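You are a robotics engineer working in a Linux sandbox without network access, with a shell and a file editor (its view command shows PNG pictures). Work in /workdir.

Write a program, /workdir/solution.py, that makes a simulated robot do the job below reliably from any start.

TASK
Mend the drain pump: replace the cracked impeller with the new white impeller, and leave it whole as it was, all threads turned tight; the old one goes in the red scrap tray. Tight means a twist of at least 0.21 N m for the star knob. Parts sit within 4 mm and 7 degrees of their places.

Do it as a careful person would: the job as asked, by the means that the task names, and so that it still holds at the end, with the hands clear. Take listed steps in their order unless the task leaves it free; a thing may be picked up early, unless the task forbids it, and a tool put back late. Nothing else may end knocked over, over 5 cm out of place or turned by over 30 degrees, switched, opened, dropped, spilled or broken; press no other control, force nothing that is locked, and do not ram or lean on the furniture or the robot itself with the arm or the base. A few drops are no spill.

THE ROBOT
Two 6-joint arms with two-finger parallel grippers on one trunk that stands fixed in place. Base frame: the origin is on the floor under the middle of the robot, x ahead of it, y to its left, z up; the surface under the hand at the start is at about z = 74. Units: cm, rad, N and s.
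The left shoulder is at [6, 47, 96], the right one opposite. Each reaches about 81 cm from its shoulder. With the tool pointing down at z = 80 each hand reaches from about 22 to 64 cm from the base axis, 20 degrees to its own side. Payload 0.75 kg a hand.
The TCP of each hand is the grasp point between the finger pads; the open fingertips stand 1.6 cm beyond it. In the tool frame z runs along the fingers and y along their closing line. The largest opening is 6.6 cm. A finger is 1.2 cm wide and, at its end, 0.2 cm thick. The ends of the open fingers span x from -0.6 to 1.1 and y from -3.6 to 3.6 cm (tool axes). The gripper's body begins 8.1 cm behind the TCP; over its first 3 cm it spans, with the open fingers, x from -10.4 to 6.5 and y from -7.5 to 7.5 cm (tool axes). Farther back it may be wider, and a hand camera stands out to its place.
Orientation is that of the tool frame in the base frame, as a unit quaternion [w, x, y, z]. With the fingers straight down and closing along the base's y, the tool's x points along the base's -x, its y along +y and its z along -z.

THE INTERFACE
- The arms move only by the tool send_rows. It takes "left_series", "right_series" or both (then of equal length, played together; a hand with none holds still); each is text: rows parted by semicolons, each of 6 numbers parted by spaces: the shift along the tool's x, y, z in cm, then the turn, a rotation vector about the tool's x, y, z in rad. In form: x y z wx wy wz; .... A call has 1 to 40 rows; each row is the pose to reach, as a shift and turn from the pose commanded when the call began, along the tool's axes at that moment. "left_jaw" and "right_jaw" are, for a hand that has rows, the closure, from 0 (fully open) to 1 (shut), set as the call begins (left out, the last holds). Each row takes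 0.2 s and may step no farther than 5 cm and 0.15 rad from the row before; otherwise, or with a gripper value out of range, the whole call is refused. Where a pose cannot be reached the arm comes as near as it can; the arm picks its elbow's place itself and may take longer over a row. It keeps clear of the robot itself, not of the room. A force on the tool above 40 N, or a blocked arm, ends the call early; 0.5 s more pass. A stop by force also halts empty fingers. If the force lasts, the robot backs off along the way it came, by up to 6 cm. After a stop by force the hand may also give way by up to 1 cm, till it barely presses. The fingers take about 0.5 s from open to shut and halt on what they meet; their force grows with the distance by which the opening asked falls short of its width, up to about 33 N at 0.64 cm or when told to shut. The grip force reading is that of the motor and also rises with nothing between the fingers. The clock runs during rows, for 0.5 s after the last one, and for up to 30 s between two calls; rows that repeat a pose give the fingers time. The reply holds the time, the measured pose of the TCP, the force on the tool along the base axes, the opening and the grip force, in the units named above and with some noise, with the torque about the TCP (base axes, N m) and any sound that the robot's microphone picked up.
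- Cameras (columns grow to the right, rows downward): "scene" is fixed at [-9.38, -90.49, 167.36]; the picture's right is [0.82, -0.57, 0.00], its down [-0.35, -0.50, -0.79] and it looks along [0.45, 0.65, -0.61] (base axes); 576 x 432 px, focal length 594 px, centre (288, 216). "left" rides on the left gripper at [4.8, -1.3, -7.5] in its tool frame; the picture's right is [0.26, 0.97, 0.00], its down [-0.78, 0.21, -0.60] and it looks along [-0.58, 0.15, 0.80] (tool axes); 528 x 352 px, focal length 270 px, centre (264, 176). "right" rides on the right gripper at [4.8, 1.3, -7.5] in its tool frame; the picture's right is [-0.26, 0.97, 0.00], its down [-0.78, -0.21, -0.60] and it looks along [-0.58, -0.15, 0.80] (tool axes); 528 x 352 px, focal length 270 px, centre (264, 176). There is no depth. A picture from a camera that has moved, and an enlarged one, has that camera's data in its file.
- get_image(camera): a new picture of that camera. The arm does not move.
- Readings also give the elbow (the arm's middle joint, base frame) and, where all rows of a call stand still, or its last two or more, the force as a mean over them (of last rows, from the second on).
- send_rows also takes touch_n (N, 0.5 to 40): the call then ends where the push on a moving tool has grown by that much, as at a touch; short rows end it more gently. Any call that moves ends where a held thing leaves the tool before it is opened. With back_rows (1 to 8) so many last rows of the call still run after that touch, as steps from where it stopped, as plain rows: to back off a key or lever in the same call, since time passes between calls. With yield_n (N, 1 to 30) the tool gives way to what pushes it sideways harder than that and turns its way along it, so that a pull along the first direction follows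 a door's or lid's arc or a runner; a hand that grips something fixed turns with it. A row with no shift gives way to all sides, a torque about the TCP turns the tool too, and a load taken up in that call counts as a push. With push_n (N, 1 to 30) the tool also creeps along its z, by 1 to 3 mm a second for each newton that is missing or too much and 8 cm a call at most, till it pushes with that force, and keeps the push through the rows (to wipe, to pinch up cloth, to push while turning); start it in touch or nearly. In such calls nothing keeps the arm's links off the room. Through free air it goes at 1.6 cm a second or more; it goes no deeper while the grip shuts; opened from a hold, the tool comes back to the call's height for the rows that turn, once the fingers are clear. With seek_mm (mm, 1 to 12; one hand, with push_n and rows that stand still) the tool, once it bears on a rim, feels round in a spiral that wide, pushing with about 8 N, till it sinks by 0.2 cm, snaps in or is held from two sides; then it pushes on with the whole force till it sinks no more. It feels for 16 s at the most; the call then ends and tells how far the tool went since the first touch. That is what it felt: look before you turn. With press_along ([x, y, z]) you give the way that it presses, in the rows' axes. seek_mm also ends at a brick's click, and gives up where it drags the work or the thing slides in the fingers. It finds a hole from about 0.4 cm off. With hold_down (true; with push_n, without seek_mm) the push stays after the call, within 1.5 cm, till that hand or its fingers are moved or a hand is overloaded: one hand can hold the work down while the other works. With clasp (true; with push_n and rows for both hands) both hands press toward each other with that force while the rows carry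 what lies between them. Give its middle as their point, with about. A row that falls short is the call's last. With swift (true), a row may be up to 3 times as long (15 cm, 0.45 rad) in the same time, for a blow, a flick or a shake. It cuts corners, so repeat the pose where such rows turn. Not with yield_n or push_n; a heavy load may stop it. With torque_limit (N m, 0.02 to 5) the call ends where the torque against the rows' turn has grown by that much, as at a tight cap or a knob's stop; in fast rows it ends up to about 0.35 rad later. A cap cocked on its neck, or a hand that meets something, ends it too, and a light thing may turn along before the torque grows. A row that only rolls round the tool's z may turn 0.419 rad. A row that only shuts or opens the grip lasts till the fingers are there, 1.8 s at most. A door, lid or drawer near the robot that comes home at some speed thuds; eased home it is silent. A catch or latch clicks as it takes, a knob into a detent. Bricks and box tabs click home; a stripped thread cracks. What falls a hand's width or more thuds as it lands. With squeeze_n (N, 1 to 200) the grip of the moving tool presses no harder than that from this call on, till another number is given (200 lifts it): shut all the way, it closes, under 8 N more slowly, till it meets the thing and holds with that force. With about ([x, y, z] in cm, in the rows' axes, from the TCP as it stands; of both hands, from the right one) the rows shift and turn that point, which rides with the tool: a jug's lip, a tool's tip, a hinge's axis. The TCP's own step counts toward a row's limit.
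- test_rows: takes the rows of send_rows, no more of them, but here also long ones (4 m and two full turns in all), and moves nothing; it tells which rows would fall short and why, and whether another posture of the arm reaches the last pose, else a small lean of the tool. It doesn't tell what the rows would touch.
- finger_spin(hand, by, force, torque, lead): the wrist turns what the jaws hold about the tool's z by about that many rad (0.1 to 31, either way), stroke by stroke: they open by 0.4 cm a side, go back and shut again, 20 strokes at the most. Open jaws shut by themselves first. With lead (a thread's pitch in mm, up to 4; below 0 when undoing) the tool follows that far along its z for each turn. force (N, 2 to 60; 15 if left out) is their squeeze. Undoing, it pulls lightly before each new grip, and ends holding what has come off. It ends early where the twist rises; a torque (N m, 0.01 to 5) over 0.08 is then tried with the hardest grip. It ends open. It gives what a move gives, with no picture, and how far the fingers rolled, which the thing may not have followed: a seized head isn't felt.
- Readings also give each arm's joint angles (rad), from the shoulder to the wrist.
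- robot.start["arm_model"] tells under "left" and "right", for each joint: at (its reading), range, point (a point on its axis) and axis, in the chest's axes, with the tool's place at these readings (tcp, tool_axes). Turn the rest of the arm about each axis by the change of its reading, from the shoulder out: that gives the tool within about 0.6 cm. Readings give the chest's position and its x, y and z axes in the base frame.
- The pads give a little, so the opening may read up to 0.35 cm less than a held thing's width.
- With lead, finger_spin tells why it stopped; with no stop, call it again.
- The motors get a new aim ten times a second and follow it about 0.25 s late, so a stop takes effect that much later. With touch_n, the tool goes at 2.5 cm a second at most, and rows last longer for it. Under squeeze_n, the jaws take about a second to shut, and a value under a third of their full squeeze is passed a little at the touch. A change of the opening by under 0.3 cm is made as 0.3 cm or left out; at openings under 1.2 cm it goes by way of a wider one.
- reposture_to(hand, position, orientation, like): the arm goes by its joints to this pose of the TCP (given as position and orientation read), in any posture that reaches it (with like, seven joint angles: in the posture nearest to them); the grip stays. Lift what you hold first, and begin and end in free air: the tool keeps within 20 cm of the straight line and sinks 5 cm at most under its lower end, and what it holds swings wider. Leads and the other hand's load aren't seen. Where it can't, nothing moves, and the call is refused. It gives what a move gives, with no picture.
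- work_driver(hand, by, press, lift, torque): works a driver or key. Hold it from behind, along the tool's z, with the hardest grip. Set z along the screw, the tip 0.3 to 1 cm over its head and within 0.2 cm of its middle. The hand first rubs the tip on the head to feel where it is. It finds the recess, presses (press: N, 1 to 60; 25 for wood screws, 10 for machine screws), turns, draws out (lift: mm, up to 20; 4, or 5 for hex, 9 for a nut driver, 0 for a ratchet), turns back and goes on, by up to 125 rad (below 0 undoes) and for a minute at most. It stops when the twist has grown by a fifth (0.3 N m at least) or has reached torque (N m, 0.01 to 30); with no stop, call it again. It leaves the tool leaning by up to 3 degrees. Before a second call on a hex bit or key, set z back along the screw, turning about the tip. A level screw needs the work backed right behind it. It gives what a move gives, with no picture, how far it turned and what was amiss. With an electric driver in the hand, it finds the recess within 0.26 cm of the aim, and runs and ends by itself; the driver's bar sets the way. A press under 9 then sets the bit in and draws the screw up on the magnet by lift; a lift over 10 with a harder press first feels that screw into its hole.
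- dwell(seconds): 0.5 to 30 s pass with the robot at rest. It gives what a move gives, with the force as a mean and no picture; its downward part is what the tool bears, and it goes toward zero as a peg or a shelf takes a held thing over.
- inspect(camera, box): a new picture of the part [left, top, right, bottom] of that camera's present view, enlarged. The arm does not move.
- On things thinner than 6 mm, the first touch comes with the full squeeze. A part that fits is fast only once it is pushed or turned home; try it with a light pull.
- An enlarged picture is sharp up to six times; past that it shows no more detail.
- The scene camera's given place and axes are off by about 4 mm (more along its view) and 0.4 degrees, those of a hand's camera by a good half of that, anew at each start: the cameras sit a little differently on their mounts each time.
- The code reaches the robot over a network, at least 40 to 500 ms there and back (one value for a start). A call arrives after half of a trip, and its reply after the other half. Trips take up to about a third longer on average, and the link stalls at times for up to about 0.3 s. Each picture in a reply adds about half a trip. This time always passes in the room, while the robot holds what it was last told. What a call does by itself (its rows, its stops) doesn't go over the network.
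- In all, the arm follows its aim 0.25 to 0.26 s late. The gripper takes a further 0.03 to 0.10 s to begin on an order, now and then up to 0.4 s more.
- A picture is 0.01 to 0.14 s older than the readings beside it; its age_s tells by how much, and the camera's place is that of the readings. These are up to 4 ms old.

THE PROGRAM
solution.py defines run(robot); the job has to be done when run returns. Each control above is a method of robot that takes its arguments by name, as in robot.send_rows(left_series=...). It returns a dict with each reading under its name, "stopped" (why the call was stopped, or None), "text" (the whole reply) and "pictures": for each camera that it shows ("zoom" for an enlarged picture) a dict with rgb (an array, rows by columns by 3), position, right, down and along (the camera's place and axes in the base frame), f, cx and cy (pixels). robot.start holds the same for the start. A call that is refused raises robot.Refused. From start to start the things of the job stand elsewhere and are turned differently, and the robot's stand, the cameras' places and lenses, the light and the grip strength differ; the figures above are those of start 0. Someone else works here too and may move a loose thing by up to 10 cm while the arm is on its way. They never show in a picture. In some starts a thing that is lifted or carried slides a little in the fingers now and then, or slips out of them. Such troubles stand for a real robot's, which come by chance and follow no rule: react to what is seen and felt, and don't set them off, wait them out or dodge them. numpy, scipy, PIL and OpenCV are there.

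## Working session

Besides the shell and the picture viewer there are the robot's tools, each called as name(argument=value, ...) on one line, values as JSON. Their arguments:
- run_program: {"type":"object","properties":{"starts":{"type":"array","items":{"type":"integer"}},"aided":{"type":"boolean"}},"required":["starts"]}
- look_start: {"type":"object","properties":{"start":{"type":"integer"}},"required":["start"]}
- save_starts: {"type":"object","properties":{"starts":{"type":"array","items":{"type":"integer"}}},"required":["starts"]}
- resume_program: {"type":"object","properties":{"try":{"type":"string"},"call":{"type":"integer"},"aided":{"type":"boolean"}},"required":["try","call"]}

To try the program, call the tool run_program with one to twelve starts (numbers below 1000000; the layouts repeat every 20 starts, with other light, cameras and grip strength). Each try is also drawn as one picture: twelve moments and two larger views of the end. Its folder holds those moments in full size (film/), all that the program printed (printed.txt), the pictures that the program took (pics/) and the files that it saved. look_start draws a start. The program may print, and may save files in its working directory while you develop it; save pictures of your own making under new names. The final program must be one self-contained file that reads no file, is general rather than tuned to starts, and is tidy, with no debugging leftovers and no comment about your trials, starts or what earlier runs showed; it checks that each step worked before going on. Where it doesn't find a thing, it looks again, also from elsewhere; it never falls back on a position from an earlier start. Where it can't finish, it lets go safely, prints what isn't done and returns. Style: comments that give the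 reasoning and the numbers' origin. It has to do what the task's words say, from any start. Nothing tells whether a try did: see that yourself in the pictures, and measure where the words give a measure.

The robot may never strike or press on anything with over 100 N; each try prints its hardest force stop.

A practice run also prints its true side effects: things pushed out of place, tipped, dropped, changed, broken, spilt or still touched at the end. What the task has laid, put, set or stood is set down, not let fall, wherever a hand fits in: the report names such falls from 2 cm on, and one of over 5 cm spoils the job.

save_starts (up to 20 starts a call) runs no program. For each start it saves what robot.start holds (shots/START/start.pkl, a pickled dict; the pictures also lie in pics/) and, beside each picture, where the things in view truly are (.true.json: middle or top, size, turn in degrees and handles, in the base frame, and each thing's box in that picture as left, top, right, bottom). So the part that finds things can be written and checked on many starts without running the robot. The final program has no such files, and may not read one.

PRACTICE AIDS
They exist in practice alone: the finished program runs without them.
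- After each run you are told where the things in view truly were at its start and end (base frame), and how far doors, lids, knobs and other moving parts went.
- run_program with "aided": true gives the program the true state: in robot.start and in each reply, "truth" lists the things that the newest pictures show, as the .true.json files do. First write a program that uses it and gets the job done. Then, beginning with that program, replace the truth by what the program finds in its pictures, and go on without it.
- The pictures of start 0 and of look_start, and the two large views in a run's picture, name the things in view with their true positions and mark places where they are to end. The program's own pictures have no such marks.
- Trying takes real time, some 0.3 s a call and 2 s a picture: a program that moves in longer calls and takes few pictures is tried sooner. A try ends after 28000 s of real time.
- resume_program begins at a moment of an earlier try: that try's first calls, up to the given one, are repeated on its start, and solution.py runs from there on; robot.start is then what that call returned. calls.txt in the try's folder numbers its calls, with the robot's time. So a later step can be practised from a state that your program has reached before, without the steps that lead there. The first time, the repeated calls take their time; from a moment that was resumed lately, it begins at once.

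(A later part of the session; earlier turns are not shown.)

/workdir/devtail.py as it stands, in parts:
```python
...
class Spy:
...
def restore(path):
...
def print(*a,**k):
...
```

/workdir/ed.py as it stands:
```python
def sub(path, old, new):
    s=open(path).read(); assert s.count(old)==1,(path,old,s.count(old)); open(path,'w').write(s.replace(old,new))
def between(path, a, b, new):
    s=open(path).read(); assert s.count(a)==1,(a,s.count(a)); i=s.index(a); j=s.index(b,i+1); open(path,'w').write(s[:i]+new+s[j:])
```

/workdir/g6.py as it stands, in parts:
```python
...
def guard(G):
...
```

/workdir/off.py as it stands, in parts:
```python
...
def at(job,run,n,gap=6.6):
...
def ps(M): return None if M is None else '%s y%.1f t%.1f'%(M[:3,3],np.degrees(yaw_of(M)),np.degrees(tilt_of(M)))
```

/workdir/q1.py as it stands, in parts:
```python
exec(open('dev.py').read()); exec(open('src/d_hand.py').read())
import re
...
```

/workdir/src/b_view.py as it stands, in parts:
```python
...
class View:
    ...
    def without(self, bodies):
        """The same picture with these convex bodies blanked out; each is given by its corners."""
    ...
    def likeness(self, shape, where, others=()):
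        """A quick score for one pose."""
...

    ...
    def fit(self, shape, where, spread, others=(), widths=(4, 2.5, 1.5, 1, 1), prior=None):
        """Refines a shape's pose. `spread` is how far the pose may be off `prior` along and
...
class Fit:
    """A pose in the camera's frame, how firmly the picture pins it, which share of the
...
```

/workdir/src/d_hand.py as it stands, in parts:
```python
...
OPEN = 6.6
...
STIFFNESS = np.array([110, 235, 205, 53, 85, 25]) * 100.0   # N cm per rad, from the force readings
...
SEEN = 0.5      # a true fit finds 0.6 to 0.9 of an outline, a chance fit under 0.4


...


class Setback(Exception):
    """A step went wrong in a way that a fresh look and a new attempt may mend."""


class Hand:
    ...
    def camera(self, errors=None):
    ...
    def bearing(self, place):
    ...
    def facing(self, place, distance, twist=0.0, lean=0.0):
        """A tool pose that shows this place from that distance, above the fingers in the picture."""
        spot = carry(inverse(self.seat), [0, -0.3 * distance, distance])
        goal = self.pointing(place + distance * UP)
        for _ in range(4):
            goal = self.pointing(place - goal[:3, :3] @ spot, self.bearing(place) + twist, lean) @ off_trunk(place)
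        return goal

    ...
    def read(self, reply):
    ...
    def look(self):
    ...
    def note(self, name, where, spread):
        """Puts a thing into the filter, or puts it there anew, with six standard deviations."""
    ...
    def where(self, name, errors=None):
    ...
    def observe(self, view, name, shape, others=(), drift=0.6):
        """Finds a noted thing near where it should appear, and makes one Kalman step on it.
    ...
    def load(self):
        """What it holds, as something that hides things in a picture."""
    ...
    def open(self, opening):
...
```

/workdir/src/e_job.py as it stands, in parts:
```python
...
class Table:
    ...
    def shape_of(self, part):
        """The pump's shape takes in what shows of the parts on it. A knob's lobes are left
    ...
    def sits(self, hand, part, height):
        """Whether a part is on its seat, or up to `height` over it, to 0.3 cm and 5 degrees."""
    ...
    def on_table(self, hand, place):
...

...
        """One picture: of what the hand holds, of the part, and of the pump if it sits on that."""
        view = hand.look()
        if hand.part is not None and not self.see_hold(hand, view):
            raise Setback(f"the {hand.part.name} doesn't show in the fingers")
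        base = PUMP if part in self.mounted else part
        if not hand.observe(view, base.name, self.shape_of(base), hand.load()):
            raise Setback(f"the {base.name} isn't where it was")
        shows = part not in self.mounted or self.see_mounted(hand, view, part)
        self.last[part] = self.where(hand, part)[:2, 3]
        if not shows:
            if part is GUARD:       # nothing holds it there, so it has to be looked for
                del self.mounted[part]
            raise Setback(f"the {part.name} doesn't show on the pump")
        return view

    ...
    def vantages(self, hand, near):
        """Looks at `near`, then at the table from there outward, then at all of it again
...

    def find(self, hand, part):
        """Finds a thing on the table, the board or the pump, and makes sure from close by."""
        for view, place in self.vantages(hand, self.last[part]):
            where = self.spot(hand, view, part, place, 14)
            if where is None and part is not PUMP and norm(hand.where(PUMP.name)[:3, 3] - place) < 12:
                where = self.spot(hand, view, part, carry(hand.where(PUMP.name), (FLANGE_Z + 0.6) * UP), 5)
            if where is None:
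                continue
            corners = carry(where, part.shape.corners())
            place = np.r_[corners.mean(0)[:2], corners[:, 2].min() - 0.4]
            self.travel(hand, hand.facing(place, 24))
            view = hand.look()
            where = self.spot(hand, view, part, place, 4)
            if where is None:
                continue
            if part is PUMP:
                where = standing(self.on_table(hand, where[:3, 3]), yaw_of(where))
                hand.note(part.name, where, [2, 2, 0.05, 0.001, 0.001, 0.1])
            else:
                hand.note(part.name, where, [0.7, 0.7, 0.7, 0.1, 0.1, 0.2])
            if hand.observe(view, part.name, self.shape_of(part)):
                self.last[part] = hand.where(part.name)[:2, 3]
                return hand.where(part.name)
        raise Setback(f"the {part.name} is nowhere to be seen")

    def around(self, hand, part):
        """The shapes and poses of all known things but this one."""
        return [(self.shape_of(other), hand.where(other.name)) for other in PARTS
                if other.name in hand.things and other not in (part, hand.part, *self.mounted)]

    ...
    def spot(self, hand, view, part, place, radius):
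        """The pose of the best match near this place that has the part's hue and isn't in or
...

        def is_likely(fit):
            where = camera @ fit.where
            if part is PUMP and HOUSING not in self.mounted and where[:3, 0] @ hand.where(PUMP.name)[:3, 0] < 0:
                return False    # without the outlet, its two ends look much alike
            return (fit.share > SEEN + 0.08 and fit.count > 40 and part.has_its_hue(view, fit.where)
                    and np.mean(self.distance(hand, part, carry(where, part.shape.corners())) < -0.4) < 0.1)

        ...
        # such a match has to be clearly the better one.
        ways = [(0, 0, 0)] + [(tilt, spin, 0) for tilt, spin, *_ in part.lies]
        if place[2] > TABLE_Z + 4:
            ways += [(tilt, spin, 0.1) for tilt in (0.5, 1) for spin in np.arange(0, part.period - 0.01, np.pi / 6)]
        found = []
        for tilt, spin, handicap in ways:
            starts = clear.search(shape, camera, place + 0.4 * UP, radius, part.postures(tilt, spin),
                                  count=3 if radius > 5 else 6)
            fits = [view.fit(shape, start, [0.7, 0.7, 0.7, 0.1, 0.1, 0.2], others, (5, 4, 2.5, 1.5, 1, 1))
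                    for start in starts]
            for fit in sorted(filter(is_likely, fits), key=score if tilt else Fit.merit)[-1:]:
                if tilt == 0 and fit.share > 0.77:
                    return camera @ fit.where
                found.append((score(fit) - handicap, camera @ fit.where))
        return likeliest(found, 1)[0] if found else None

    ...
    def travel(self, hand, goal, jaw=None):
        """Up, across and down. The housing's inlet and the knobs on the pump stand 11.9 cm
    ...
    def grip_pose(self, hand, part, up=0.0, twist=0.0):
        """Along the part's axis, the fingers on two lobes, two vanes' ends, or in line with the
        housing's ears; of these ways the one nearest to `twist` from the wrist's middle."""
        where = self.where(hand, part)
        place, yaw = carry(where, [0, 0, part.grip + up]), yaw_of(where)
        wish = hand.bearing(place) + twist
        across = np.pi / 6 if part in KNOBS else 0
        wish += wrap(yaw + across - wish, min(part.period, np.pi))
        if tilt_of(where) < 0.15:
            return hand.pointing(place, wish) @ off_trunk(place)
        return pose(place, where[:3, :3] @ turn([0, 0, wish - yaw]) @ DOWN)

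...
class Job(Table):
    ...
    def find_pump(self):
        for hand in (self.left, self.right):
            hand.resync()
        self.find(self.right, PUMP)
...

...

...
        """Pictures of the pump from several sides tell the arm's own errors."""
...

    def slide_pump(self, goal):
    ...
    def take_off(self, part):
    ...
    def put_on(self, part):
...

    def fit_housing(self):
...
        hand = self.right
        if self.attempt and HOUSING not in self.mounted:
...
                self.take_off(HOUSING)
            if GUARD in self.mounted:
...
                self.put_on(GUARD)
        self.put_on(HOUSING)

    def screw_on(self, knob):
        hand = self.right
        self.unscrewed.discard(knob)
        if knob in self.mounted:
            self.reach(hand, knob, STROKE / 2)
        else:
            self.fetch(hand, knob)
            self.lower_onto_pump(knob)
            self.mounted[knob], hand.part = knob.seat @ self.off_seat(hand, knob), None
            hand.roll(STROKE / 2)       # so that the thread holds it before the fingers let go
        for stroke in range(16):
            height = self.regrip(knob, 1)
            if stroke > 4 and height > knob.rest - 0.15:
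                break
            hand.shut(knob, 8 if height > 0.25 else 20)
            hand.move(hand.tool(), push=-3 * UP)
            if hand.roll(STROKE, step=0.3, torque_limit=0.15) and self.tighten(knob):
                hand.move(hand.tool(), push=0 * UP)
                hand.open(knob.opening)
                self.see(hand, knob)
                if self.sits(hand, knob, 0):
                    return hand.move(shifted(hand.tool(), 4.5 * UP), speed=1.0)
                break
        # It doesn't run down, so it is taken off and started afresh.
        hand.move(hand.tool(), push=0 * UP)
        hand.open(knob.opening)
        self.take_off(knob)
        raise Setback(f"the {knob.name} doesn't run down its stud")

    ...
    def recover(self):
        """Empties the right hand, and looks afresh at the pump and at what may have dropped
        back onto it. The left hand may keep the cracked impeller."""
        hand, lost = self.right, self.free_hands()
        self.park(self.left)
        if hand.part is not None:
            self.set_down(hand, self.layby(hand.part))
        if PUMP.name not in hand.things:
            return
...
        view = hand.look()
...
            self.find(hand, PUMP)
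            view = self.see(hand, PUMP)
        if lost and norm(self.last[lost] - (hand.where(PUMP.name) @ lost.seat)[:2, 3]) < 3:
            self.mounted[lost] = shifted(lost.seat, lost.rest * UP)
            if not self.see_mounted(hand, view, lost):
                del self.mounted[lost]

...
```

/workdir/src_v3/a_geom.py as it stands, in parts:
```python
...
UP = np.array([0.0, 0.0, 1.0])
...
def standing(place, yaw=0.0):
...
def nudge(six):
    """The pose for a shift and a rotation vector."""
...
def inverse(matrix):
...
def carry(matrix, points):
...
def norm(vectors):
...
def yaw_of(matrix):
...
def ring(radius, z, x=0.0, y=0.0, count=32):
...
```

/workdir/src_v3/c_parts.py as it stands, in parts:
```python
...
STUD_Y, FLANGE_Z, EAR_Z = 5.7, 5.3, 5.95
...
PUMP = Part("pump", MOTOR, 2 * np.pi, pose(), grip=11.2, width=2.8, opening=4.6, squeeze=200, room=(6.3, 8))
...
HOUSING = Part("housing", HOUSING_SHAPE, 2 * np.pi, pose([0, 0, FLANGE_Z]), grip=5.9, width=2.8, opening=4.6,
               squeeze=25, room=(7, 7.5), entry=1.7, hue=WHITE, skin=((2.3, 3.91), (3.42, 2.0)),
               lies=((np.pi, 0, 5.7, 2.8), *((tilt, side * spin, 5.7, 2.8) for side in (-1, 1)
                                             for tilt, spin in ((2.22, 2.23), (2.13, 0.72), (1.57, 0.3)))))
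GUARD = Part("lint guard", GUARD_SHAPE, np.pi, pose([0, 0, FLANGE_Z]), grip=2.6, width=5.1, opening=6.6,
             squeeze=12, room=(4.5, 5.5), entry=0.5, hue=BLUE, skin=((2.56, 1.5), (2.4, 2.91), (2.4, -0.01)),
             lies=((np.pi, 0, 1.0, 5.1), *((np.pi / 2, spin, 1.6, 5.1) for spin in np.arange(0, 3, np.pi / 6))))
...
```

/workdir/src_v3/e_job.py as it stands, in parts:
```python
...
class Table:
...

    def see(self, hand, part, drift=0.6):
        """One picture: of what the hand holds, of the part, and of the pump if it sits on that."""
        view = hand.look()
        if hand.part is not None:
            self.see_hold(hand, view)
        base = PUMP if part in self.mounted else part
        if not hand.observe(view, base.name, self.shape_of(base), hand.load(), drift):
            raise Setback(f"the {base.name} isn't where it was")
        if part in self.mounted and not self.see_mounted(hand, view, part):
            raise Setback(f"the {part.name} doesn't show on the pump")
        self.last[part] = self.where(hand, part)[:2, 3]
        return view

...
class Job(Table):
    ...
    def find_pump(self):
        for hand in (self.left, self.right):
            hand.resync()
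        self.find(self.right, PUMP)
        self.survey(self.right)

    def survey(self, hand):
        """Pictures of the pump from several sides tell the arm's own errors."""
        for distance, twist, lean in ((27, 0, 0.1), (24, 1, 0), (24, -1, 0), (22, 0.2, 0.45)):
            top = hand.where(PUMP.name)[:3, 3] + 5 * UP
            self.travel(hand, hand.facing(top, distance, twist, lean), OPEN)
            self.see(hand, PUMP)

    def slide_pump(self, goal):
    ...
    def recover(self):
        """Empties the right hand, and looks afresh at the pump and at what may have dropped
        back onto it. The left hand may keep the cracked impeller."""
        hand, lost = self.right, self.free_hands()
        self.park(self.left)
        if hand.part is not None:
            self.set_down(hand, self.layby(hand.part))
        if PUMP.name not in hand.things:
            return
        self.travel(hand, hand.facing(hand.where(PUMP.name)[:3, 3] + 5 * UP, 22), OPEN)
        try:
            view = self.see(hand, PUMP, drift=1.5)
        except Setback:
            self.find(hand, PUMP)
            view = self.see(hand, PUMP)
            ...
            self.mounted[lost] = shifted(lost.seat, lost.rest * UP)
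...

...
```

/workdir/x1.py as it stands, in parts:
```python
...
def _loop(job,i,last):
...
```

resume_program(try="054_start5", call=475, aided=true)

```text
start 5: the program ran to its end; ended at 1224 s after 1 calls; force stops 0; side effects: none; picture: runs/056_start5/film.png
truly, at the start (base frame, cm): pump motor middle [49.0, -19.0, 77.5], turned -90.0 degrees; pump housing middle [47.6, -19.0, 82.6], turned -90.0 degrees; white impeller middle [39.6, -45.7, 75.0], turned -74.0 degrees; star knob middle [49.0, -13.3, 82.5], turned -90.0 degrees; star knob middle [49.0, -24.7, 82.5], turned -90.0 degrees; scrap top [53.0, 6.0, 74.4], turned -90.0 degrees; red scrap tray middle [53.0, 6.0, 75.2], turned -90.0 degrees; spares board middle [56.0, -48.0, 75.1], turned -82.0 degrees
truly, at the end (base frame, cm): pump motor middle [35.6, -15.2, 77.5], turned -90.0 degrees; lint guard middle [35.5, -15.3, 80.7], turned -90.0 degrees; pump housing middle [34.3, -14.8, 83.5], turned -88.0 degrees; white impeller middle [35.6, -15.2, 80.6], turned 0.0 degrees; star knob middle [28.4, -54.9, 76.5], turned 26.0 degrees; star knob middle [20.6, -51.8, 76.5], turned 23.0 degrees; red scrap tray middle [53.0, 5.9, 75.2], turned -90.0 degrees; drain pump leaflet middle [76.1, -17.2, 87.3], turned -89.0 degrees; spares board middle [56.0, -48.0, 75.1], turned -82.0 degrees
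[('pump housing', [34.3, -14.8, 83.5], 8)]
```

```bash
cd /workdir && python3 - <<'E'
exec(open('ed.py').read())
J='src/e_job.py'; D='src/d_hand.py'
sub(J,'''NEAR_X = 24.5       # nearer the robot than this, an upright gripper meets the trunk
''','')
sub(D,'''SEEN = 0.5 ''','''NEAR_X = 24.5   # nearer the robot than this, an upright gripper meets the trunk
SEEN = 0.5 ''')
sub(D,'''class Setback(Exception):''','''def off_trunk(place):
    """The lean that keeps the gripper's body and its camera's view clear of the trunk."""
    return nudge([0, 0, 0, 0, np.clip((NEAR_X - place[0]) / 10, 0, 0.42), 0])


class Setback(Exception):''')
sub(D,'''self.bearing(place) + twist, lean)
        return goal''','''self.bearing(place) + twist, lean) @ off_trunk(place)
        return goal''')
sub(J,'''@ nudge([0, 0, 0, 0, np.clip((NEAR_X - place[0]) / 10, 0, 0.42), 0])''','@ off_trunk(place)')
sub(J,''' from the wrist's middle.
        Close to the trunk the gripper leans away from it."""''',''' from the wrist's middle."""''')
between(J,'    def fit_housing(self):','    def screw_on(','''    def fit_housing(self):
        """A setback with the housing may have left it lying on the pump, or upset the guard."""
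        hand = self.right
        if self.attempt and HOUSING not in self.mounted:
            if norm(self.find(hand, HOUSING)[:2, 3] - hand.where(PUMP.name)[:2, 3]) < 12:
                self.take_off(HOUSING)
            if GUARD in self.mounted:
                self.face_pump()
                self.see(hand, GUARD)
            if GUARD not in self.mounted or not self.sits(hand, GUARD, 0):
                self.put_on(GUARD)
        self.put_on(HOUSING)

''')
between(J,'''        self.travel(hand, hand.facing(hand.where(PUMP.name)[:3, 3] + 5 * UP, 22), OPEN)
        try:''','        if lost and norm(','''        self.face_pump()
        view = hand.look()
        # Anything may lie on the flange now, so the room over it is left out.
        over = carry(inverse(hand.camera()) @ hand.where(PUMP.name), np.vstack([ring(4, FLANGE_Z), ring(3, 12)]))
        if not hand.observe(view.without([over]), PUMP.name, self.shape_of(PUMP), drift=1.5):
            self.find(hand, PUMP)
            view = self.see(hand, PUMP)
''')
sub(J,'''    def survey(self, hand):
        """Pictures of the pump from several sides tell the arm's own errors."""
        for distance, twist, lean in ((27, 0, 0.1), (24, 1, 0), (24, -1, 0), (22, 0.2, 0.45)):
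            top = hand.where(PUMP.name)[:3, 3] + 5 * UP
            self.travel(hand, hand.facing(top, distance, twist, lean), OPEN)
            self.see(hand, PUMP)
''','''    def face_pump(self, distance=22, twist=0.0, lean=0.0):
        top = self.right.where(PUMP.name)[:3, 3] + 5 * UP
        self.travel(self.right, self.right.facing(top, distance, twist, lean), OPEN)

    def survey(self):
        """Pictures of the pump from several sides tell the arm's own errors."""
        for side in ((27, 0, 0.1), (24, 1, 0), (24, -1, 0), (22, 0.2, 0.45)):
            self.face_pump(*side)
            self.see(self.right, PUMP)
''')
s=open(J).read().replace('self.survey(self.right)','self.survey()').replace('def see(self, hand, part, drift=0.6):','def see(self, hand, part):').replace('hand.load(), drift):','hand.load()):'); open(J,'w').write(s)
E
cat xdrop.py > x1.py; cat >> x1.py <<'E'
def run(robot):
    robot=Spy(robot); job=restore('/workdir/runs/054_start5/ck_10.pkl'); H=job.right
    del job.mounted[HOUSING]; job.last[HOUSING]=H.where('pump')[:2,3]; job.attempt=1
    _loop(job,9,10)
E
./mk.sh x x1.py
```

```text
(no output)
```

resume_program(try="054_start5", call=475, aided=true)

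```text
start 5: the program ran to its end; ended at 2078 s after 248 calls; force stops 0; side effects: none; picture: runs/057_start5/film.png
truly, at the start (base frame, cm): pump motor middle [49.0, -19.0, 77.5], turned -90.0 degrees; pump housing middle [47.6, -19.0, 82.6], turned -90.0 degrees; white impeller middle [39.6, -45.7, 75.0], turned -74.0 degrees; star knob middle [49.0, -13.3, 82.5], turned -90.0 degrees; star knob middle [49.0, -24.7, 82.5], turned -90.0 degrees; scrap top [53.0, 6.0, 74.4], turned -90.0 degrees; red scrap tray middle [53.0, 6.0, 75.2], turned -90.0 degrees; spares board middle [56.0, -48.0, 75.1], turned -82.0 degrees
truly, at the end (base frame, cm): pump motor middle [35.5, -15.3, 77.5], turned -91.0 degrees; pump housing middle [34.1, -15.2, 82.6], turned -91.0 degrees; star knob middle [28.4, -54.9, 76.5], turned 26.0 degrees; star knob middle [35.4, -21.0, 82.5], turned 18.0 degrees; red scrap tray middle [53.0, 5.9, 75.2], turned -90.0 degrees; spares board middle [56.0, -48.0, 75.1], turned -82.0 degrees; drain pump leaflet middle [76.1, -17.2, 87.3], turned -89.0 degrees
#719 The first knob is tight at 0.43 N m.
#723 done up to 11 cpu 309
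```

```bash
cd /workdir; grep -v "settled\|test_rows\|roll\|push\|shut" runs/057_start5/log.txt | cut -c1-210 | head -42
```

```text
=== STEP 9 fitting the housing attempt 1 cpu 0
   #481 r obs pump True 0.71/225 [ 36.1  -15.05  74.  ] y0.2 t0.0
--- recovered ['white impeller', 'lint guard']
      truth motor [35.6, -15.2, 77.5] y-90.0 t0 | housing [34.3, -14.8, 83.5] y-88.0 t8 | knob [28.4, -54.9, 76.5] y26.0 t0 | knob [20.6, -51.8, 76.5] y23.0 t0 | impeller [53.5, 5.4, 75.4] y-40.0 t0 | scrap Non
   #483 spot housing [ 36.09 -15.05  74.  ] [(0.58, 168), (0.53, 189), (0.45, 213), (0.48, 179), (0.45, 204), (0.41, 179)] None
   #483 spot housing [ 36.1  -15.05  79.9 ] [(0.83, 338), (0.82, 339), (0.76, 322), (0.75, 323), (0.66, 336), (0.66, 334)] [ 36.18 -15.09  80.37] y2.5 t7.9
   #485 spot housing [ 35.33 -14.72  79.1 ] [(0.75, 391), (0.6, 404), (0.58, 391), (0.44, 398), (0.41, 428), (0.44, 338)] [ 36.16 -15.12  80.28] y-177.4 t8.0
   #485 r obs housing True 0.76/394 [ 36.16 -15.12  80.29] y-177.4 t8.0
      truth housing [34.3, -14.8, 83.5] y-88.0 t8
      truth housing [34.3, -14.8, 83.5] y-88.0 t8
   #487 spot housing [ 36.16 -15.12  74.  ] [(0.57, 167), (0.47, 205), (0.5, 178), (0.44, 198), (0.47, 177), (0.48, 158)] None
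   #487 spot housing [ 36.1  -15.05  79.9 ] [(0.84, 343), (0.85, 337), (0.84, 340), (0.77, 326), (0.76, 325), (0.66, 342)] [ 36.16 -15.09  80.33] y2.5 t7.9
   #489 spot housing [ 35.31 -14.72  79.06] [(0.61, 398), (0.6, 378), (0.49, 391), (0.44, 407), (0.41, 411), (0.38, 434)] [ 36.18 -15.08  80.34] y87.5 t7.8
   #489 r obs housing True 0.60/398 [ 36.18 -15.09  80.35] y87.5 t7.9
      truth housing [34.3, -14.8, 83.5] y-88.0 t8
      truth housing [34.3, -14.8, 83.5] y-88.0 t8
   #491 spot housing [ 36.18 -15.09  74.  ] [(0.63, 163), (0.52, 188), (0.53, 184), (0.5, 186), (0.47, 180), (0.44, 206)] [ 33.39 -22.32  77.86] y107.3 t93.0
   #493 spot housing [ 33.64 -19.34  73.89] [(0.44, 240), (0.43, 229), (0.38, 253), (0.32, 286), (0.28, 339), (0.33, 248)] None
   #495 spot housing [ 30. -14.  74.] [(0.47, 188), (0.45, 197), (0.49, 137), (0.58, 83), (0.48, 119), (0.43, 148)] [ 37.98 -15.48  77.89] y22.7 t87.1
   #497 spot housing [ 40.19 -13.6   74.08] [(0.5, 142), (0.41, 177), (0.41, 169), (0.36, 210), (0.44, 136), (0.34, 229)] None
   #499 spot housing [ 50. -14.  74.] [(0.43, 141), (0.4, 142), (0.38, 157), (0.32, 218), (0.42, 122), (0.38, 144)] None
   #501 spot housing [ 30. -32.  74.] [(0.43, 128), (0.4, 144), (0.4, 132), (0.44, 110), (0.35, 160), (0.32, 191)] None
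   #503 spot housing [30.  4. 74.] [(0.44, 135), (0.41, 150), (0.36, 150), (0.32, 181), (0.26, 270), (0.28, 229)] None
   #505 spot housing [ 50. -32.  74.] [(0.36, 219), (0.33, 222), (0.39, 166), (0.32, 228), (0.33, 216), (0.32, 219)] None
   #507 spot housing [50.  4. 74.] [(0.5, 192), (0.43, 211), (0.47, 161), (0.43, 174), (0.42, 179), (0.38, 214)] [46.71  1.78 79.02] y132.8 t116.8
   #509 spot housing [43.75  1.85 74.06] [(0.34, 225), (0.34, 220), (0.33, 223), (0.31, 248), (0.3, 263), (0.3, 255)] None
   #511 spot housing [ 30. -50.  74.] [(0.3, 214), (0.38, 130), (0.48, 76), (0.31, 175), (0.31, 169), (0.27, 225)] None
   #513 spot housing [ 50. -50.  74.] [(0.63, 69), (0.3, 242), (0.3, 222), (0.3, 207), (0.29, 216), (0.3, 205)] [ 64.2  -39.1   77.81] y82.7 t88.5
   #515 spot housing [ 63.39 -36.29  74.01] [(0.38, 240), (0.36, 276), (0.33, 246), (0.33, 231), (0.31, 241), (0.35, 181)] None
   #517 spot housing [ 36.18 -15.09  74.  ] [(0.51, 205), (0.47, 205), (0.47, 206), (0.43, 214), (0.38, 183), (0.43, 145)] [ 43.46 -23.14  79.9 ] y-47.8 t96.6
   #519 spot housing [ 42.91 -26.12  74.23] [(0.22, 264), (0.17, 273), (0.14, 347), (0.15, 264), (0.15, 253), (0.14, 288)] None
   #521 spot housing [ 30. -14.  74.] [(0.43, 190), (0.46, 147), (0.43, 165), (0.44, 155), (0.44, 150), (0.4, 171)] None
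   #521 spot housing [ 36.1  -15.05  79.9 ] [(0.59, 406), (0.59, 376), (0.62, 339), (0.58, 379), (0.6, 351), (0.54, 369)] [ 36.19 -15.19  80.28] y91.3 t8.2
   #523 spot housing [ 36.18 -15.59  79.39] [(0.61, 407), (0.61, 370), (0.57, 397), (0.46, 412), (0.4, 424), (0.39, 433)] [ 36.24 -15.11  80.32] y86.4 t7.8
   #523 r obs housing True 0.62/402 [ 36.24 -15.12  80.33] y86.1 t7.9
      truth housing [34.3, -14.8, 83.5] y-88.0 t8
      truth housing [34.3, -14.8, 83.5] y-88.0 t8
   #525 r obs housing True 0.59/410 [ 36.17 -15.23  80.28] y86.1 t8.1
   #528 r obs housing True 0.64/571 [ 36.17 -15.17  80.23] y86.1 t7.9
   #533 hold housing True 0.58/584 [-0.95 -0.01 -5.91] y0.3 t8.3
   #537 hold housing True 0.57/590 [-0.9  -0.02 -5.9 ] y0.1 t7.8
   #544 r obs pump True 0.92/771 [ 36.1  -15.05  74.  ] y0.2 t0.0
```

```bash
cd /workdir && python3 - <<'E'
exec(open('ed.py').read())
J='src/e_job.py'
between(J,'    def find(self, hand, part):','    def around(','''    def find(self, hand, part):
        """Finds a thing on the table, the board or the pump, and makes sure from close by."""
        for view, place in self.vantages(hand, self.last[part]):
            guesses = [self.spot(hand, view, part, place, 14)]
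            if part is not PUMP and norm(hand.where(PUMP.name)[:3, 3] - place) < 12:
                guesses.append(self.spot(hand, view, part, carry(hand.where(PUMP.name), (FLANGE_Z + 0.6) * UP), 5))
            if any(guess is not None and self.confirm(hand, part, guess) for guess in guesses):
                self.last[part] = hand.where(part.name)[:2, 3]
                return hand.where(part.name)
        raise Setback(f"the {part.name} is nowhere to be seen")

    def confirm(self, hand, part, guess):
        """Looks at a likely match from close by, and notes the part if it is there."""
        corners = carry(guess, part.shape.corners())
        place = np.r_[corners.mean(0)[:2], corners[:, 2].min() - 0.4]
        self.travel(hand, hand.facing(place, 24))
        view = hand.look()
        where = self.spot(hand, view, part, place, 4)
        if where is None:
            return False
        if part is PUMP:
            where = standing(self.on_table(hand, where[:3, 3]), yaw_of(where))
            hand.note(part.name, where, [2, 2, 0.05, 0.001, 0.001, 0.1])
        else:
            hand.note(part.name, where, [0.7, 0.7, 0.7, 0.1, 0.1, 0.2])
        return hand.observe(view, part.name, self.shape_of(part))

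''')
sub(J,'''        def is_likely(fit):
''','''        def refine(start):
            return view.fit(shape, start, [0.7, 0.7, 0.7, 0.1, 0.1, 0.2], others, (5, 4, 2.5, 1.5, 1, 1))

        def is_likely(fit):
''')
sub(J,'''            fits = [view.fit(shape, start, [0.7, 0.7, 0.7, 0.1, 0.1, 0.2], others, (5, 4, 2.5, 1.5, 1, 1))
                    for start in starts]
''','''            fits = [refine(start) for start in starts]
            if fits and part is HOUSING:    # its round body matches at any turn, so all turns are tried
                turns = [max(fits, key=Fit.merit).where @ standing([0, 0, 0], yaw) for yaw in np.arange(0, 6.2, 0.13)]
                fits.append(refine(max(turns, key=lambda where: view.likeness(shape, where, others))))
''')
E
cat > t6.py <<'E'
exec(open('off.py').read())
run='057_start5'
for n,place,rad in ((485,[35.33,-14.72,79.1],4),(489,[35.31,-14.72,79.06],4),(521,[36.1,-15.05,79.9],5),(523,[36.18,-15.59,79.39],4)):
    job=restore('runs/054_start5/ck_10.pkl'); del job.mounted[HOUSING]; H,v=at(job,run,n); t=time.time()
    w=job.spot(H,v,HOUSING,np.array(place),rad)
    f=None if w is None else v.fit(HOUSING.shape,inverse(H.camera())@w,[0.2]*3+[0.05]*3)
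    print(n,rad,ps(w),f and '%.2f/%d'%(f.share,f.count),'%.1fs'%(time.time()-t))
E
export OMP_NUM_THREADS=1 OPENBLAS_NUM_THREADS=1; python3 t6.py; rm -rf src_v4; cp -r src src_v4; ./mk.sh None
```

```text
485 4 [ 36.22 -15.05  80.31] y2.6 t7.9 0.83/401 0.6s
489 4 [ 36.21 -15.07  80.31] y2.6 t7.9 0.81/409 0.6s
521 5 [ 36.27 -15.12  80.3 ] y2.4 t8.1 0.82/339 1.4s
523 4 [ 36.2  -15.07  80.29] y2.6 t7.8 0.81/395 0.6s
```

run_program(starts=[30,31,32,33,35,36,37,38,39,40,43,45], aided=true)

```text
start 30: the program ran to its end; ended at 1822 s after 683 calls; force stops 0; side effects: none; picture: runs/058_start30/film.png
truly, at the start (base frame, cm): pump motor middle [49.0, -9.0, 77.5], turned -90.0 degrees; pump housing middle [47.6, -9.0, 82.6], turned -90.0 degrees; white impeller middle [53.0, -30.5, 75.8], turned -90.0 degrees; star knob middle [49.0, -3.3, 82.5], turned -90.0 degrees; star knob middle [49.0, -14.7, 82.5], turned -90.0 degrees; scrap top [50.4, 20.2, 74.4], turned -92.0 degrees; spares board middle [53.0, -34.0, 75.1], turned -90.0 degrees; red scrap tray middle [50.4, 20.2, 75.2], turned -92.0 degrees; drain pump leaflet middle [75.4, -19.1, 87.3], turned -89.0 degrees
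truly, at the end (base frame, cm): pump motor middle [48.9, -9.1, 77.5], turned -90.0 degrees; pump housing middle [47.5, -9.1, 82.6], turned -90.0 degrees; star knob middle [48.9, -3.4, 82.5], turned 70.0 degrees; star knob middle [48.9, -14.8, 82.5], turned 42.0 degrees; cracked impeller middle [49.7, 21.3, 75.4], turned -30.0 degrees; scrap top [50.7, 20.0, 74.4], turned -92.0 degrees; spares board middle [53.0, -34.0, 75.1], turned -90.0 degrees; red scrap tray middle [50.7, 20.0, 75.2], turned -92.0 degrees
#546 The first knob is tight at 0.37 N m.
#662 The second knob is tight at 0.35 N m.
#683 done up to 13 cpu 41

start 31: the program ran to its end; ended at 2021 s after 740 calls; force stops 0; side effects: none; picture: runs/058_start31/film.png
truly, at the start (base frame, cm): pump motor middle [54.0, -14.0, 77.5], turned -90.0 degrees; pump housing middle [52.6, -14.0, 82.6], turned -90.0 degrees; white impeller middle [52.3, -40.9, 75.8], turned -22.0 degrees; star knob middle [54.0, -8.3, 82.5], turned -90.0 degrees; star knob middle [54.0, -19.7, 82.5], turned -90.0 degrees; scrap top [58.0, 11.0, 74.4], turned -90.0 degrees; spares board middle [58.0, -39.0, 75.1], turned -90.0 degrees; red scrap tray middle [58.0, 11.0, 75.2], turned -90.0 degrees
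truly, at the end (base frame, cm): pump motor middle [53.8, -13.5, 77.5], turned -89.0 degrees; pump housing middle [52.5, -13.5, 82.6], turned -89.0 degrees; star knob middle [53.7, -7.8, 82.5], turned -144.0 degrees; star knob middle [53.9, -19.2, 82.5], turned 162.0 degrees; cracked impeller middle [61.1, 9.2, 75.4], turned -37.0 degrees; scrap top [58.7, 11.0, 74.4], turned -89.0 degrees; spares board middle [58.0, -39.0, 75.1], turned -90.0 degrees
#351 Setback in fitting the white impeller : the white impeller isn't where it was
#593 The first knob is tight at 0.36 N m.
#720 The second knob is tight at 0.43 N m.
#740 done up to 13 cpu 40

start 32: the program ran to its end; ended at 1359 s after 593 calls; force stops 0; side effects: none; picture: runs/058_start32/film.png
truly, at the start (base frame, cm): pump motor middle [49.0, -14.0, 77.5], turned -90.0 degrees; pump housing middle [47.6, -14.0, 82.6], turned -90.0 degrees; white impeller middle [53.1, -45.5, 75.8], turned -71.0 degrees; star knob middle [49.0, -8.3, 82.5], turned -90.0 degrees; star knob middle [49.0, -19.7, 82.5], turned -90.0 degrees; scrap top [52.6, 15.1, 74.4], turned -85.0 degrees; red scrap tray middle [52.6, 15.1, 75.2], turned -85.0 degrees; spares board middle [51.7, -41.3, 75.1], turned -91.0 degrees
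truly, at the end (base frame, cm): pump motor middle [34.2, -14.7, 77.5], turned -88.0 degrees; lint guard middle [34.5, -30.7, 76.6], turned 67.0 degrees; pump housing middle [26.9, -40.8, 77.3], turned -89.0 degrees; white impeller middle [34.2, -14.7, 80.6], turned 92.0 degrees; star knob middle [30.7, -54.8, 76.5], turned 27.0 degrees; star knob middle [38.5, -50.5, 76.5], turned 25.0 degrees; cracked impeller middle [54.7, 14.4, 75.4], turned -34.0 degrees; scrap top [52.7, 15.1, 74.4], turned -85.0 degrees; spares board middle [50.3, -40.9, 75.1], turned -94.0 degrees; red scrap tray middle [52.7, 15.1, 75.2], turned -85.0 degrees
#359 Setback in fitting the white impeller : the fingers stand 0.45 cm apart at the white impeller
#444 Setback in fitting the lint guard : the lint guard isn't where it was
#461 Setback in fitting the lint guard : the lint guard isn't where it was
#482 Setback in fitting the lint guard : the lint guard isn't where it was
#503 Setback in fitting the lint guard : the lint guard isn't where it was
#524 Setback in fitting the lint guard : the lint guard isn't where it was
#545 Setback in fitting the lint guard : the lint guard isn't where it was
#566 Setback in fitting the lint guard : the lint guard isn't where it was
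#587 Setback in fitting the lint guard : the lint guard isn't where it was
#587 GIVING UP

start 33: the program ran to its end; ended at 1924 s after 720 calls; force stops 0; side effects: none; picture: runs/058_start33/film.png
truly, at the start (base frame, cm): pump motor middle [49.0, -19.0, 77.5], turned -90.0 degrees; pump housing middle [47.6, -19.0, 82.6], turned -90.0 degrees; white impeller middle [57.9, -46.7, 75.8], turned -157.0 degrees; star knob middle [49.0, -13.3, 82.5], turned -90.0 degrees; star knob middle [49.0, -24.7, 82.5], turned -90.0 degrees; scrap top [53.0, 6.0, 74.4], turned -90.0 degrees; red scrap tray middle [53.0, 6.0, 75.2], turned -90.0 degrees; spares board middle [53.0, -44.0, 75.1], turned -90.0 degrees
truly, at the end (base frame, cm): pump motor middle [49.1, -19.0, 77.5], turned -90.0 degrees; pump housing middle [47.7, -19.1, 82.6], turned -89.0 degrees; star knob middle [49.1, -24.7, 82.5], turned 36.0 degrees; cracked impeller middle [52.6, 3.6, 75.4], turned -42.0 degrees; scrap top [53.0, 5.9, 74.4], turned -90.0 degrees; spares board middle [53.0, -44.0, 75.1], turned -90.0 degrees
#347 Setback in fitting the white impeller : the white impeller isn't where it was
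#579 The first knob is tight at 0.40 N m.
#701 The second knob is tight at 0.43 N m.
#720 done up to 13 cpu 44

start 35: the program ran to its end; ended at 1954 s after 711 calls; force stops 0; side effects: none; picture: runs/058_start35/film.png
truly, at the start (base frame, cm): pump motor middle [49.0, -9.0, 77.5], turned -90.0 degrees; pump housing middle [47.6, -9.0, 82.6], turned -90.0 degrees; white impeller middle [51.8, -38.6, 75.8], turned -96.0 degrees; star knob middle [49.0, -3.3, 82.5], turned -90.0 degrees; star knob middle [49.0, -14.7, 82.5], turned -90.0 degrees; scrap top [53.0, 16.0, 74.4], turned -90.0 degrees; red scrap tray middle [53.0, 16.0, 75.2], turned -90.0 degrees; spares board middle [50.8, -36.4, 75.1], turned -80.0 degrees
truly, at the end (base frame, cm): pump motor middle [49.3, -9.2, 77.5], turned -90.0 degrees; pump housing middle [47.9, -9.2, 82.6], turned -90.0 degrees; star knob middle [49.3, -3.5, 82.5], turned -157.0 degrees; star knob middle [49.3, -14.9, 82.5], turned 38.0 degrees; cracked impeller middle [53.4, 13.9, 75.4], turned -36.0 degrees; scrap top [53.0, 16.0, 74.4], turned -90.0 degrees; spares board middle [50.8, -36.4, 75.1], turned -80.0 degrees; red scrap tray middle [53.0, 16.0, 75.2], turned -90.0 degrees
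#235 Setback in taking off the housing : the housing slipped out of the fingers
#343 Setback in fitting the white impeller : the white impeller isn't where it was
#568 The first knob is tight at 0.38 N m.
#691 The second knob is tight at 0.42 N m.
#711 done up to 13 cpu 53

start 36: the program ran to its end; ended at 1590 s after 692 calls; force stops 0; side effects: none; picture: runs/058_start36/film.png
truly, at the start (base frame, cm): pump motor middle [49.0, -14.0, 77.5], turned -90.0 degrees; pump housing middle [47.6, -14.0, 82.6], turned -90.0 degrees; white impeller middle [53.0, -35.5, 75.8], turned -90.0 degrees; star knob middle [49.0, -8.3, 82.5], turned -90.0 degrees; star knob middle [49.0, -19.7, 82.5], turned -90.0 degrees; scrap top [53.0, 11.0, 74.4], turned -90.0 degrees; red scrap tray middle [53.0, 11.0, 75.2], turned -90.0 degrees
truly, at the end (base frame, cm): pump motor middle [48.9, -13.8, 77.5], turned -90.0 degrees; pump housing middle [47.5, -13.8, 82.6], turned -90.0 degrees; star knob middle [48.8, -8.1, 82.5], turned -138.0 degrees; cracked impeller middle [55.2, 11.6, 75.4], turned -35.0 degrees; scrap top [53.1, 11.0, 74.4], turned -90.0 degrees; spares board middle [53.0, -39.0, 75.1], turned -90.0 degrees; red scrap tray middle [53.1, 11.0, 75.2], turned -90.0 degrees
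#555 The first knob is tight at 0.36 N m.
#669 The second knob is tight at 0.35 N m.
#692 done up to 13 cpu 39

start 37: the program ran to its end; ended at 1745 s after 728 calls; force stops 0; side effects: none; picture: runs/058_start37/film.png
truly, at the start (base frame, cm): pump motor middle [49.0, -9.0, 77.5], turned -90.0 degrees; pump housing middle [47.6, -9.0, 82.6], turned -90.0 degrees; white impeller middle [50.7, -41.6, 75.8], turned 116.0 degrees; star knob middle [49.0, -3.3, 82.5], turned -90.0 degrees; star knob middle [49.0, -14.7, 82.5], turned -90.0 degrees; scrap top [53.0, 16.0, 74.4], turned -90.0 degrees; red scrap tray middle [53.0, 16.0, 75.2], turned -90.0 degrees; spares board middle [51.0, -39.1, 75.1], turned -85.0 degrees
truly, at the end (base frame, cm): pump motor middle [34.6, -15.6, 77.5], turned -91.0 degrees; lint guard middle [34.9, -31.5, 76.6], turned 66.0 degrees; pump housing middle [27.2, -41.4, 77.3], turned -91.0 degrees; white impeller middle [34.6, -15.6, 80.6], turned -1.0 degrees; star knob middle [29.2, -55.5, 76.5], turned 25.0 degrees; star knob middle [39.0, -51.4, 76.5], turned 25.0 degrees; cracked impeller middle [52.7, 15.8, 75.4], turned -34.0 degrees; scrap top [53.1, 15.9, 74.4], turned -90.0 degrees; spares board middle [51.2, -39.6, 75.1], turned -85.0 degrees; red scrap tray middle [53.1, 15.9, 75.2], turned -90.0 degrees
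#376 Setback in fitting the white impeller : the white impeller slipped out of the fingers
#457 Setback in fitting the white impeller : the white impeller doesn't show in the fingers
#546 Setback in fitting the lint guard : the lint guard isn't where it was
#563 Setback in fitting the lint guard : the lint guard isn't where it was
#580 Setback in fitting the lint guard : the lint guard isn't where it was
#597 Setback in fitting the lint guard : the lint guard isn't where it was
#671 Setback in fitting the lint guard : the lint guard isn't where it was
#688 Setback in fitting the lint guard : the lint guard isn't where it was
#705 Setback in fitting the lint guard : the lint guard isn't where it was
#722 Setback in fitting the lint guard : the lint guard isn't where it was
#722 GIVING UP

start 38: the program ran to its end; ended at 1650 s after 706 calls; force stops 0; side effects: none; picture: runs/058_start38/film.png
truly, at the start (base frame, cm): pump motor middle [49.0, -14.0, 77.5], turned -90.0 degrees; pump housing middle [47.6, -14.0, 82.6], turned -90.0 degrees; white impeller middle [56.4, -45.3, 75.8], turned 106.0 degrees; star knob middle [49.0, -8.3, 82.5], turned -90.0 degrees; star knob middle [49.0, -19.7, 82.5], turned -90.0 degrees; scrap top [53.0, 11.0, 74.4], turned -90.0 degrees; spares board middle [52.8, -40.6, 75.1], turned -92.0 degrees; red scrap tray middle [53.0, 11.0, 75.2], turned -90.0 degrees
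truly, at the end (base frame, cm): pump motor middle [48.8, -13.9, 77.5], turned -90.0 degrees; pump housing middle [47.3, -14.0, 82.6], turned -90.0 degrees; star knob middle [48.8, -8.2, 82.5], turned 97.0 degrees; star knob middle [48.8, -19.6, 82.5], turned 33.0 degrees; cracked impeller middle [51.6, 10.9, 75.4], turned -37.0 degrees; scrap top [53.1, 10.9, 74.4], turned -90.0 degrees; spares board middle [52.8, -40.6, 75.1], turned -92.0 degrees; red scrap tray middle [53.1, 10.9, 75.2], turned -90.0 degrees
#552 The first knob is tight at 0.35 N m.
#685 The second knob is tight at 0.38 N m.
#706 done up to 13 cpu 40

start 39: the program ran to its end; ended at 1620 s after 697 calls; force stops 0; side effects: none; picture: runs/058_start39/film.png
truly, at the start (base frame, cm): pump motor middle [49.0, -14.0, 77.5], turned -90.0 degrees; pump housing middle [47.6, -14.0, 82.6], turned -90.0 degrees; white impeller middle [53.0, -35.5, 75.8], turned -90.0 degrees; star knob middle [49.0, -8.3, 82.5], turned -90.0 degrees; star knob middle [49.0, -19.7, 82.5], turned -90.0 degrees; scrap top [53.0, 11.0, 74.4], turned -90.0 degrees; spares board middle [53.0, -39.0, 75.1], turned -90.0 degrees; red scrap tray middle [53.0, 11.0, 75.2], turned -90.0 degrees
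truly, at the end (base frame, cm): pump motor middle [49.1, -14.4, 77.5], turned -90.0 degrees; pump housing middle [47.8, -14.3, 82.6], turned -90.0 degrees; star knob middle [49.1, -8.7, 82.5], turned 96.0 degrees; star knob middle [49.1, -20.1, 82.5], turned 34.0 degrees; cracked impeller middle [53.6, 10.1, 75.4], turned -38.0 degrees; scrap top [53.2, 10.9, 74.4], turned -90.0 degrees; spares board middle [53.0, -39.0, 75.1], turned -90.0 degrees; red scrap tray middle [53.2, 10.9, 75.2], turned -90.0 degrees
#372 Setback in fitting the lint guard : the lint guard isn't where it was
#559 The first knob is tight at 0.45 N m.
#677 The second knob is tight at 0.42 N m.
#697 done up to 13 cpu 42

start 40: the program ran to its end; ended at 2470 s after 842 calls; force stops 0; side effects: none; picture: runs/058_start40/film.png
truly, at the start (base frame, cm): pump motor middle [49.0, -9.0, 77.5], turned -90.0 degrees; pump housing middle [47.6, -9.0, 82.6], turned -90.0 degrees; white impeller middle [50.6, -42.1, 75.8], turned -54.0 degrees; star knob middle [49.0, -3.3, 82.5], turned -90.0 degrees; star knob middle [49.0, -14.7, 82.5], turned -90.0 degrees; scrap top [53.0, 16.0, 74.4], turned -90.0 degrees; red scrap tray middle [53.0, 16.0, 75.2], turned -90.0 degrees; spares board middle [50.3, -35.8, 75.1], turned -89.0 degrees
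truly, at the end (base frame, cm): pump motor middle [33.4, -15.5, 77.5], turned -85.0 degrees; lint guard middle [33.3, -31.4, 75.4], turned -86.0 degrees; pump housing middle [26.1, -41.5, 77.3], turned -85.0 degrees; white impeller middle [48.0, -23.9, 75.8], turned -8.0 degrees; star knob middle [38.2, -51.2, 76.5], turned 23.0 degrees; cracked impeller middle [54.1, 16.6, 75.4], turned -32.0 degrees; scrap top [53.1, 16.0, 74.4], turned -90.0 degrees; spares board middle [50.9, -36.3, 75.1], turned -87.0 degrees; red scrap tray middle [53.1, 16.0, 75.2], turned -90.0 degrees
#122 Setback in taking off the first knob : the first knob hasn't risen off its thread
#168 Setback in taking off the first knob : the first knob hasn't risen off its thread
#215 Setback in taking off the first knob : the first knob hasn't risen off its thread
#266 Setback in taking off the first knob : the first knob hasn't risen off its thread
#316 Setback in taking off the first knob : the first knob hasn't risen off its thread
#616 Setback in fitting the white impeller : the fingers stand 3.08 cm apart at the white impeller
#649 Setback in fitting the white impeller : something is under the white impeller
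#685 Setback in fitting the white impeller : the white impeller isn't where it was
#734 Setback in fitting the white impeller : the white impeller isn't where it was
#754 Setback in fitting the white impeller : the white impeller isn't where it was
#804 Setback in fitting the white impeller : the white impeller isn't where it was
#820 Setback in fitting the white impeller : the white impeller isn't where it was
#836 Setback in fitting the white impeller : the white impeller isn't where it was
#836 GIVING UP

start 43: the program ran to its end; ended at 1780 s after 736 calls; force stops 0; side effects: none; picture: runs/058_start43/film.png
truly, at the start (base frame, cm): pump motor middle [49.0, -9.0, 77.5], turned -90.0 degrees; pump housing middle [47.6, -9.0, 82.6], turned -90.0 degrees; white impeller middle [50.7, -35.8, 75.8], turned -169.0 degrees; star knob middle [49.0, -3.3, 82.5], turned -90.0 degrees; star knob middle [49.0, -14.7, 82.5], turned -90.0 degrees; scrap top [53.0, 16.0, 74.4], turned -90.0 degrees; red scrap tray middle [53.0, 16.0, 75.2], turned -90.0 degrees; spares board middle [53.0, -34.0, 75.1], turned -90.0 degrees; drain pump leaflet middle [77.5, -15.3, 87.3], turned -84.0 degrees
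truly, at the end (base frame, cm): pump motor middle [48.4, -8.6, 77.5], turned -89.0 degrees; pump housing middle [47.0, -8.6, 82.6], turned -90.0 degrees; star knob middle [48.4, -2.9, 82.5], turned -81.0 degrees; cracked impeller middle [54.5, 15.8, 75.4], turned -34.0 degrees; scrap top [53.1, 16.0, 74.4], turned -90.0 degrees; spares board middle [53.0, -34.0, 75.1], turned -90.0 degrees; red scrap tray middle [53.1, 16.0, 75.2], turned -90.0 degrees
#552 The first knob is tight at 0.42 N m.
#568 Setback in screwing on the second knob : the second knob isn't where it was
#713 The second knob is tight at 0.38 N m.
#736 done up to 13 cpu 45

start 45: the program ran to its end; ended at 1849 s after 775 calls; force stops 0; side effects: none; picture: runs/058_start45/film.png
truly, at the start (base frame, cm): pump motor middle [49.0, -19.0, 77.5], turned -90.0 degrees; pump housing middle [47.6, -19.0, 82.6], turned -90.0 degrees; white impeller middle [39.6, -45.7, 75.0], turned -74.0 degrees; star knob middle [49.0, -13.3, 82.5], turned -90.0 degrees; star knob middle [49.0, -24.7, 82.5], turned -90.0 degrees; scrap top [53.0, 6.0, 74.4], turned -90.0 degrees; red scrap tray middle [53.0, 6.0, 75.2], turned -90.0 degrees
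truly, at the end (base frame, cm): pump motor middle [48.8, -19.2, 77.5], turned -90.0 degrees; pump housing middle [47.5, -19.2, 82.6], turned -90.0 degrees; star knob middle [48.8, -13.5, 82.5], turned 98.0 degrees; star knob middle [48.9, -24.9, 82.5], turned 100.0 degrees; cracked impeller middle [52.8, 5.9, 75.4], turned -40.0 degrees; scrap top [53.0, 6.0, 74.4], turned -90.0 degrees; spares board middle [56.0, -48.0, 75.1], turned -82.0 degrees
#218 Setback in taking off the second knob : the second knob slipped out of the fingers
#512 Setback in screwing on the first knob : the first knob slipped out of the fingers
#629 The first knob is tight at 0.38 N m.
#754 The second knob is tight at 0.35 N m.
#775 done up to 13 cpu 47
```

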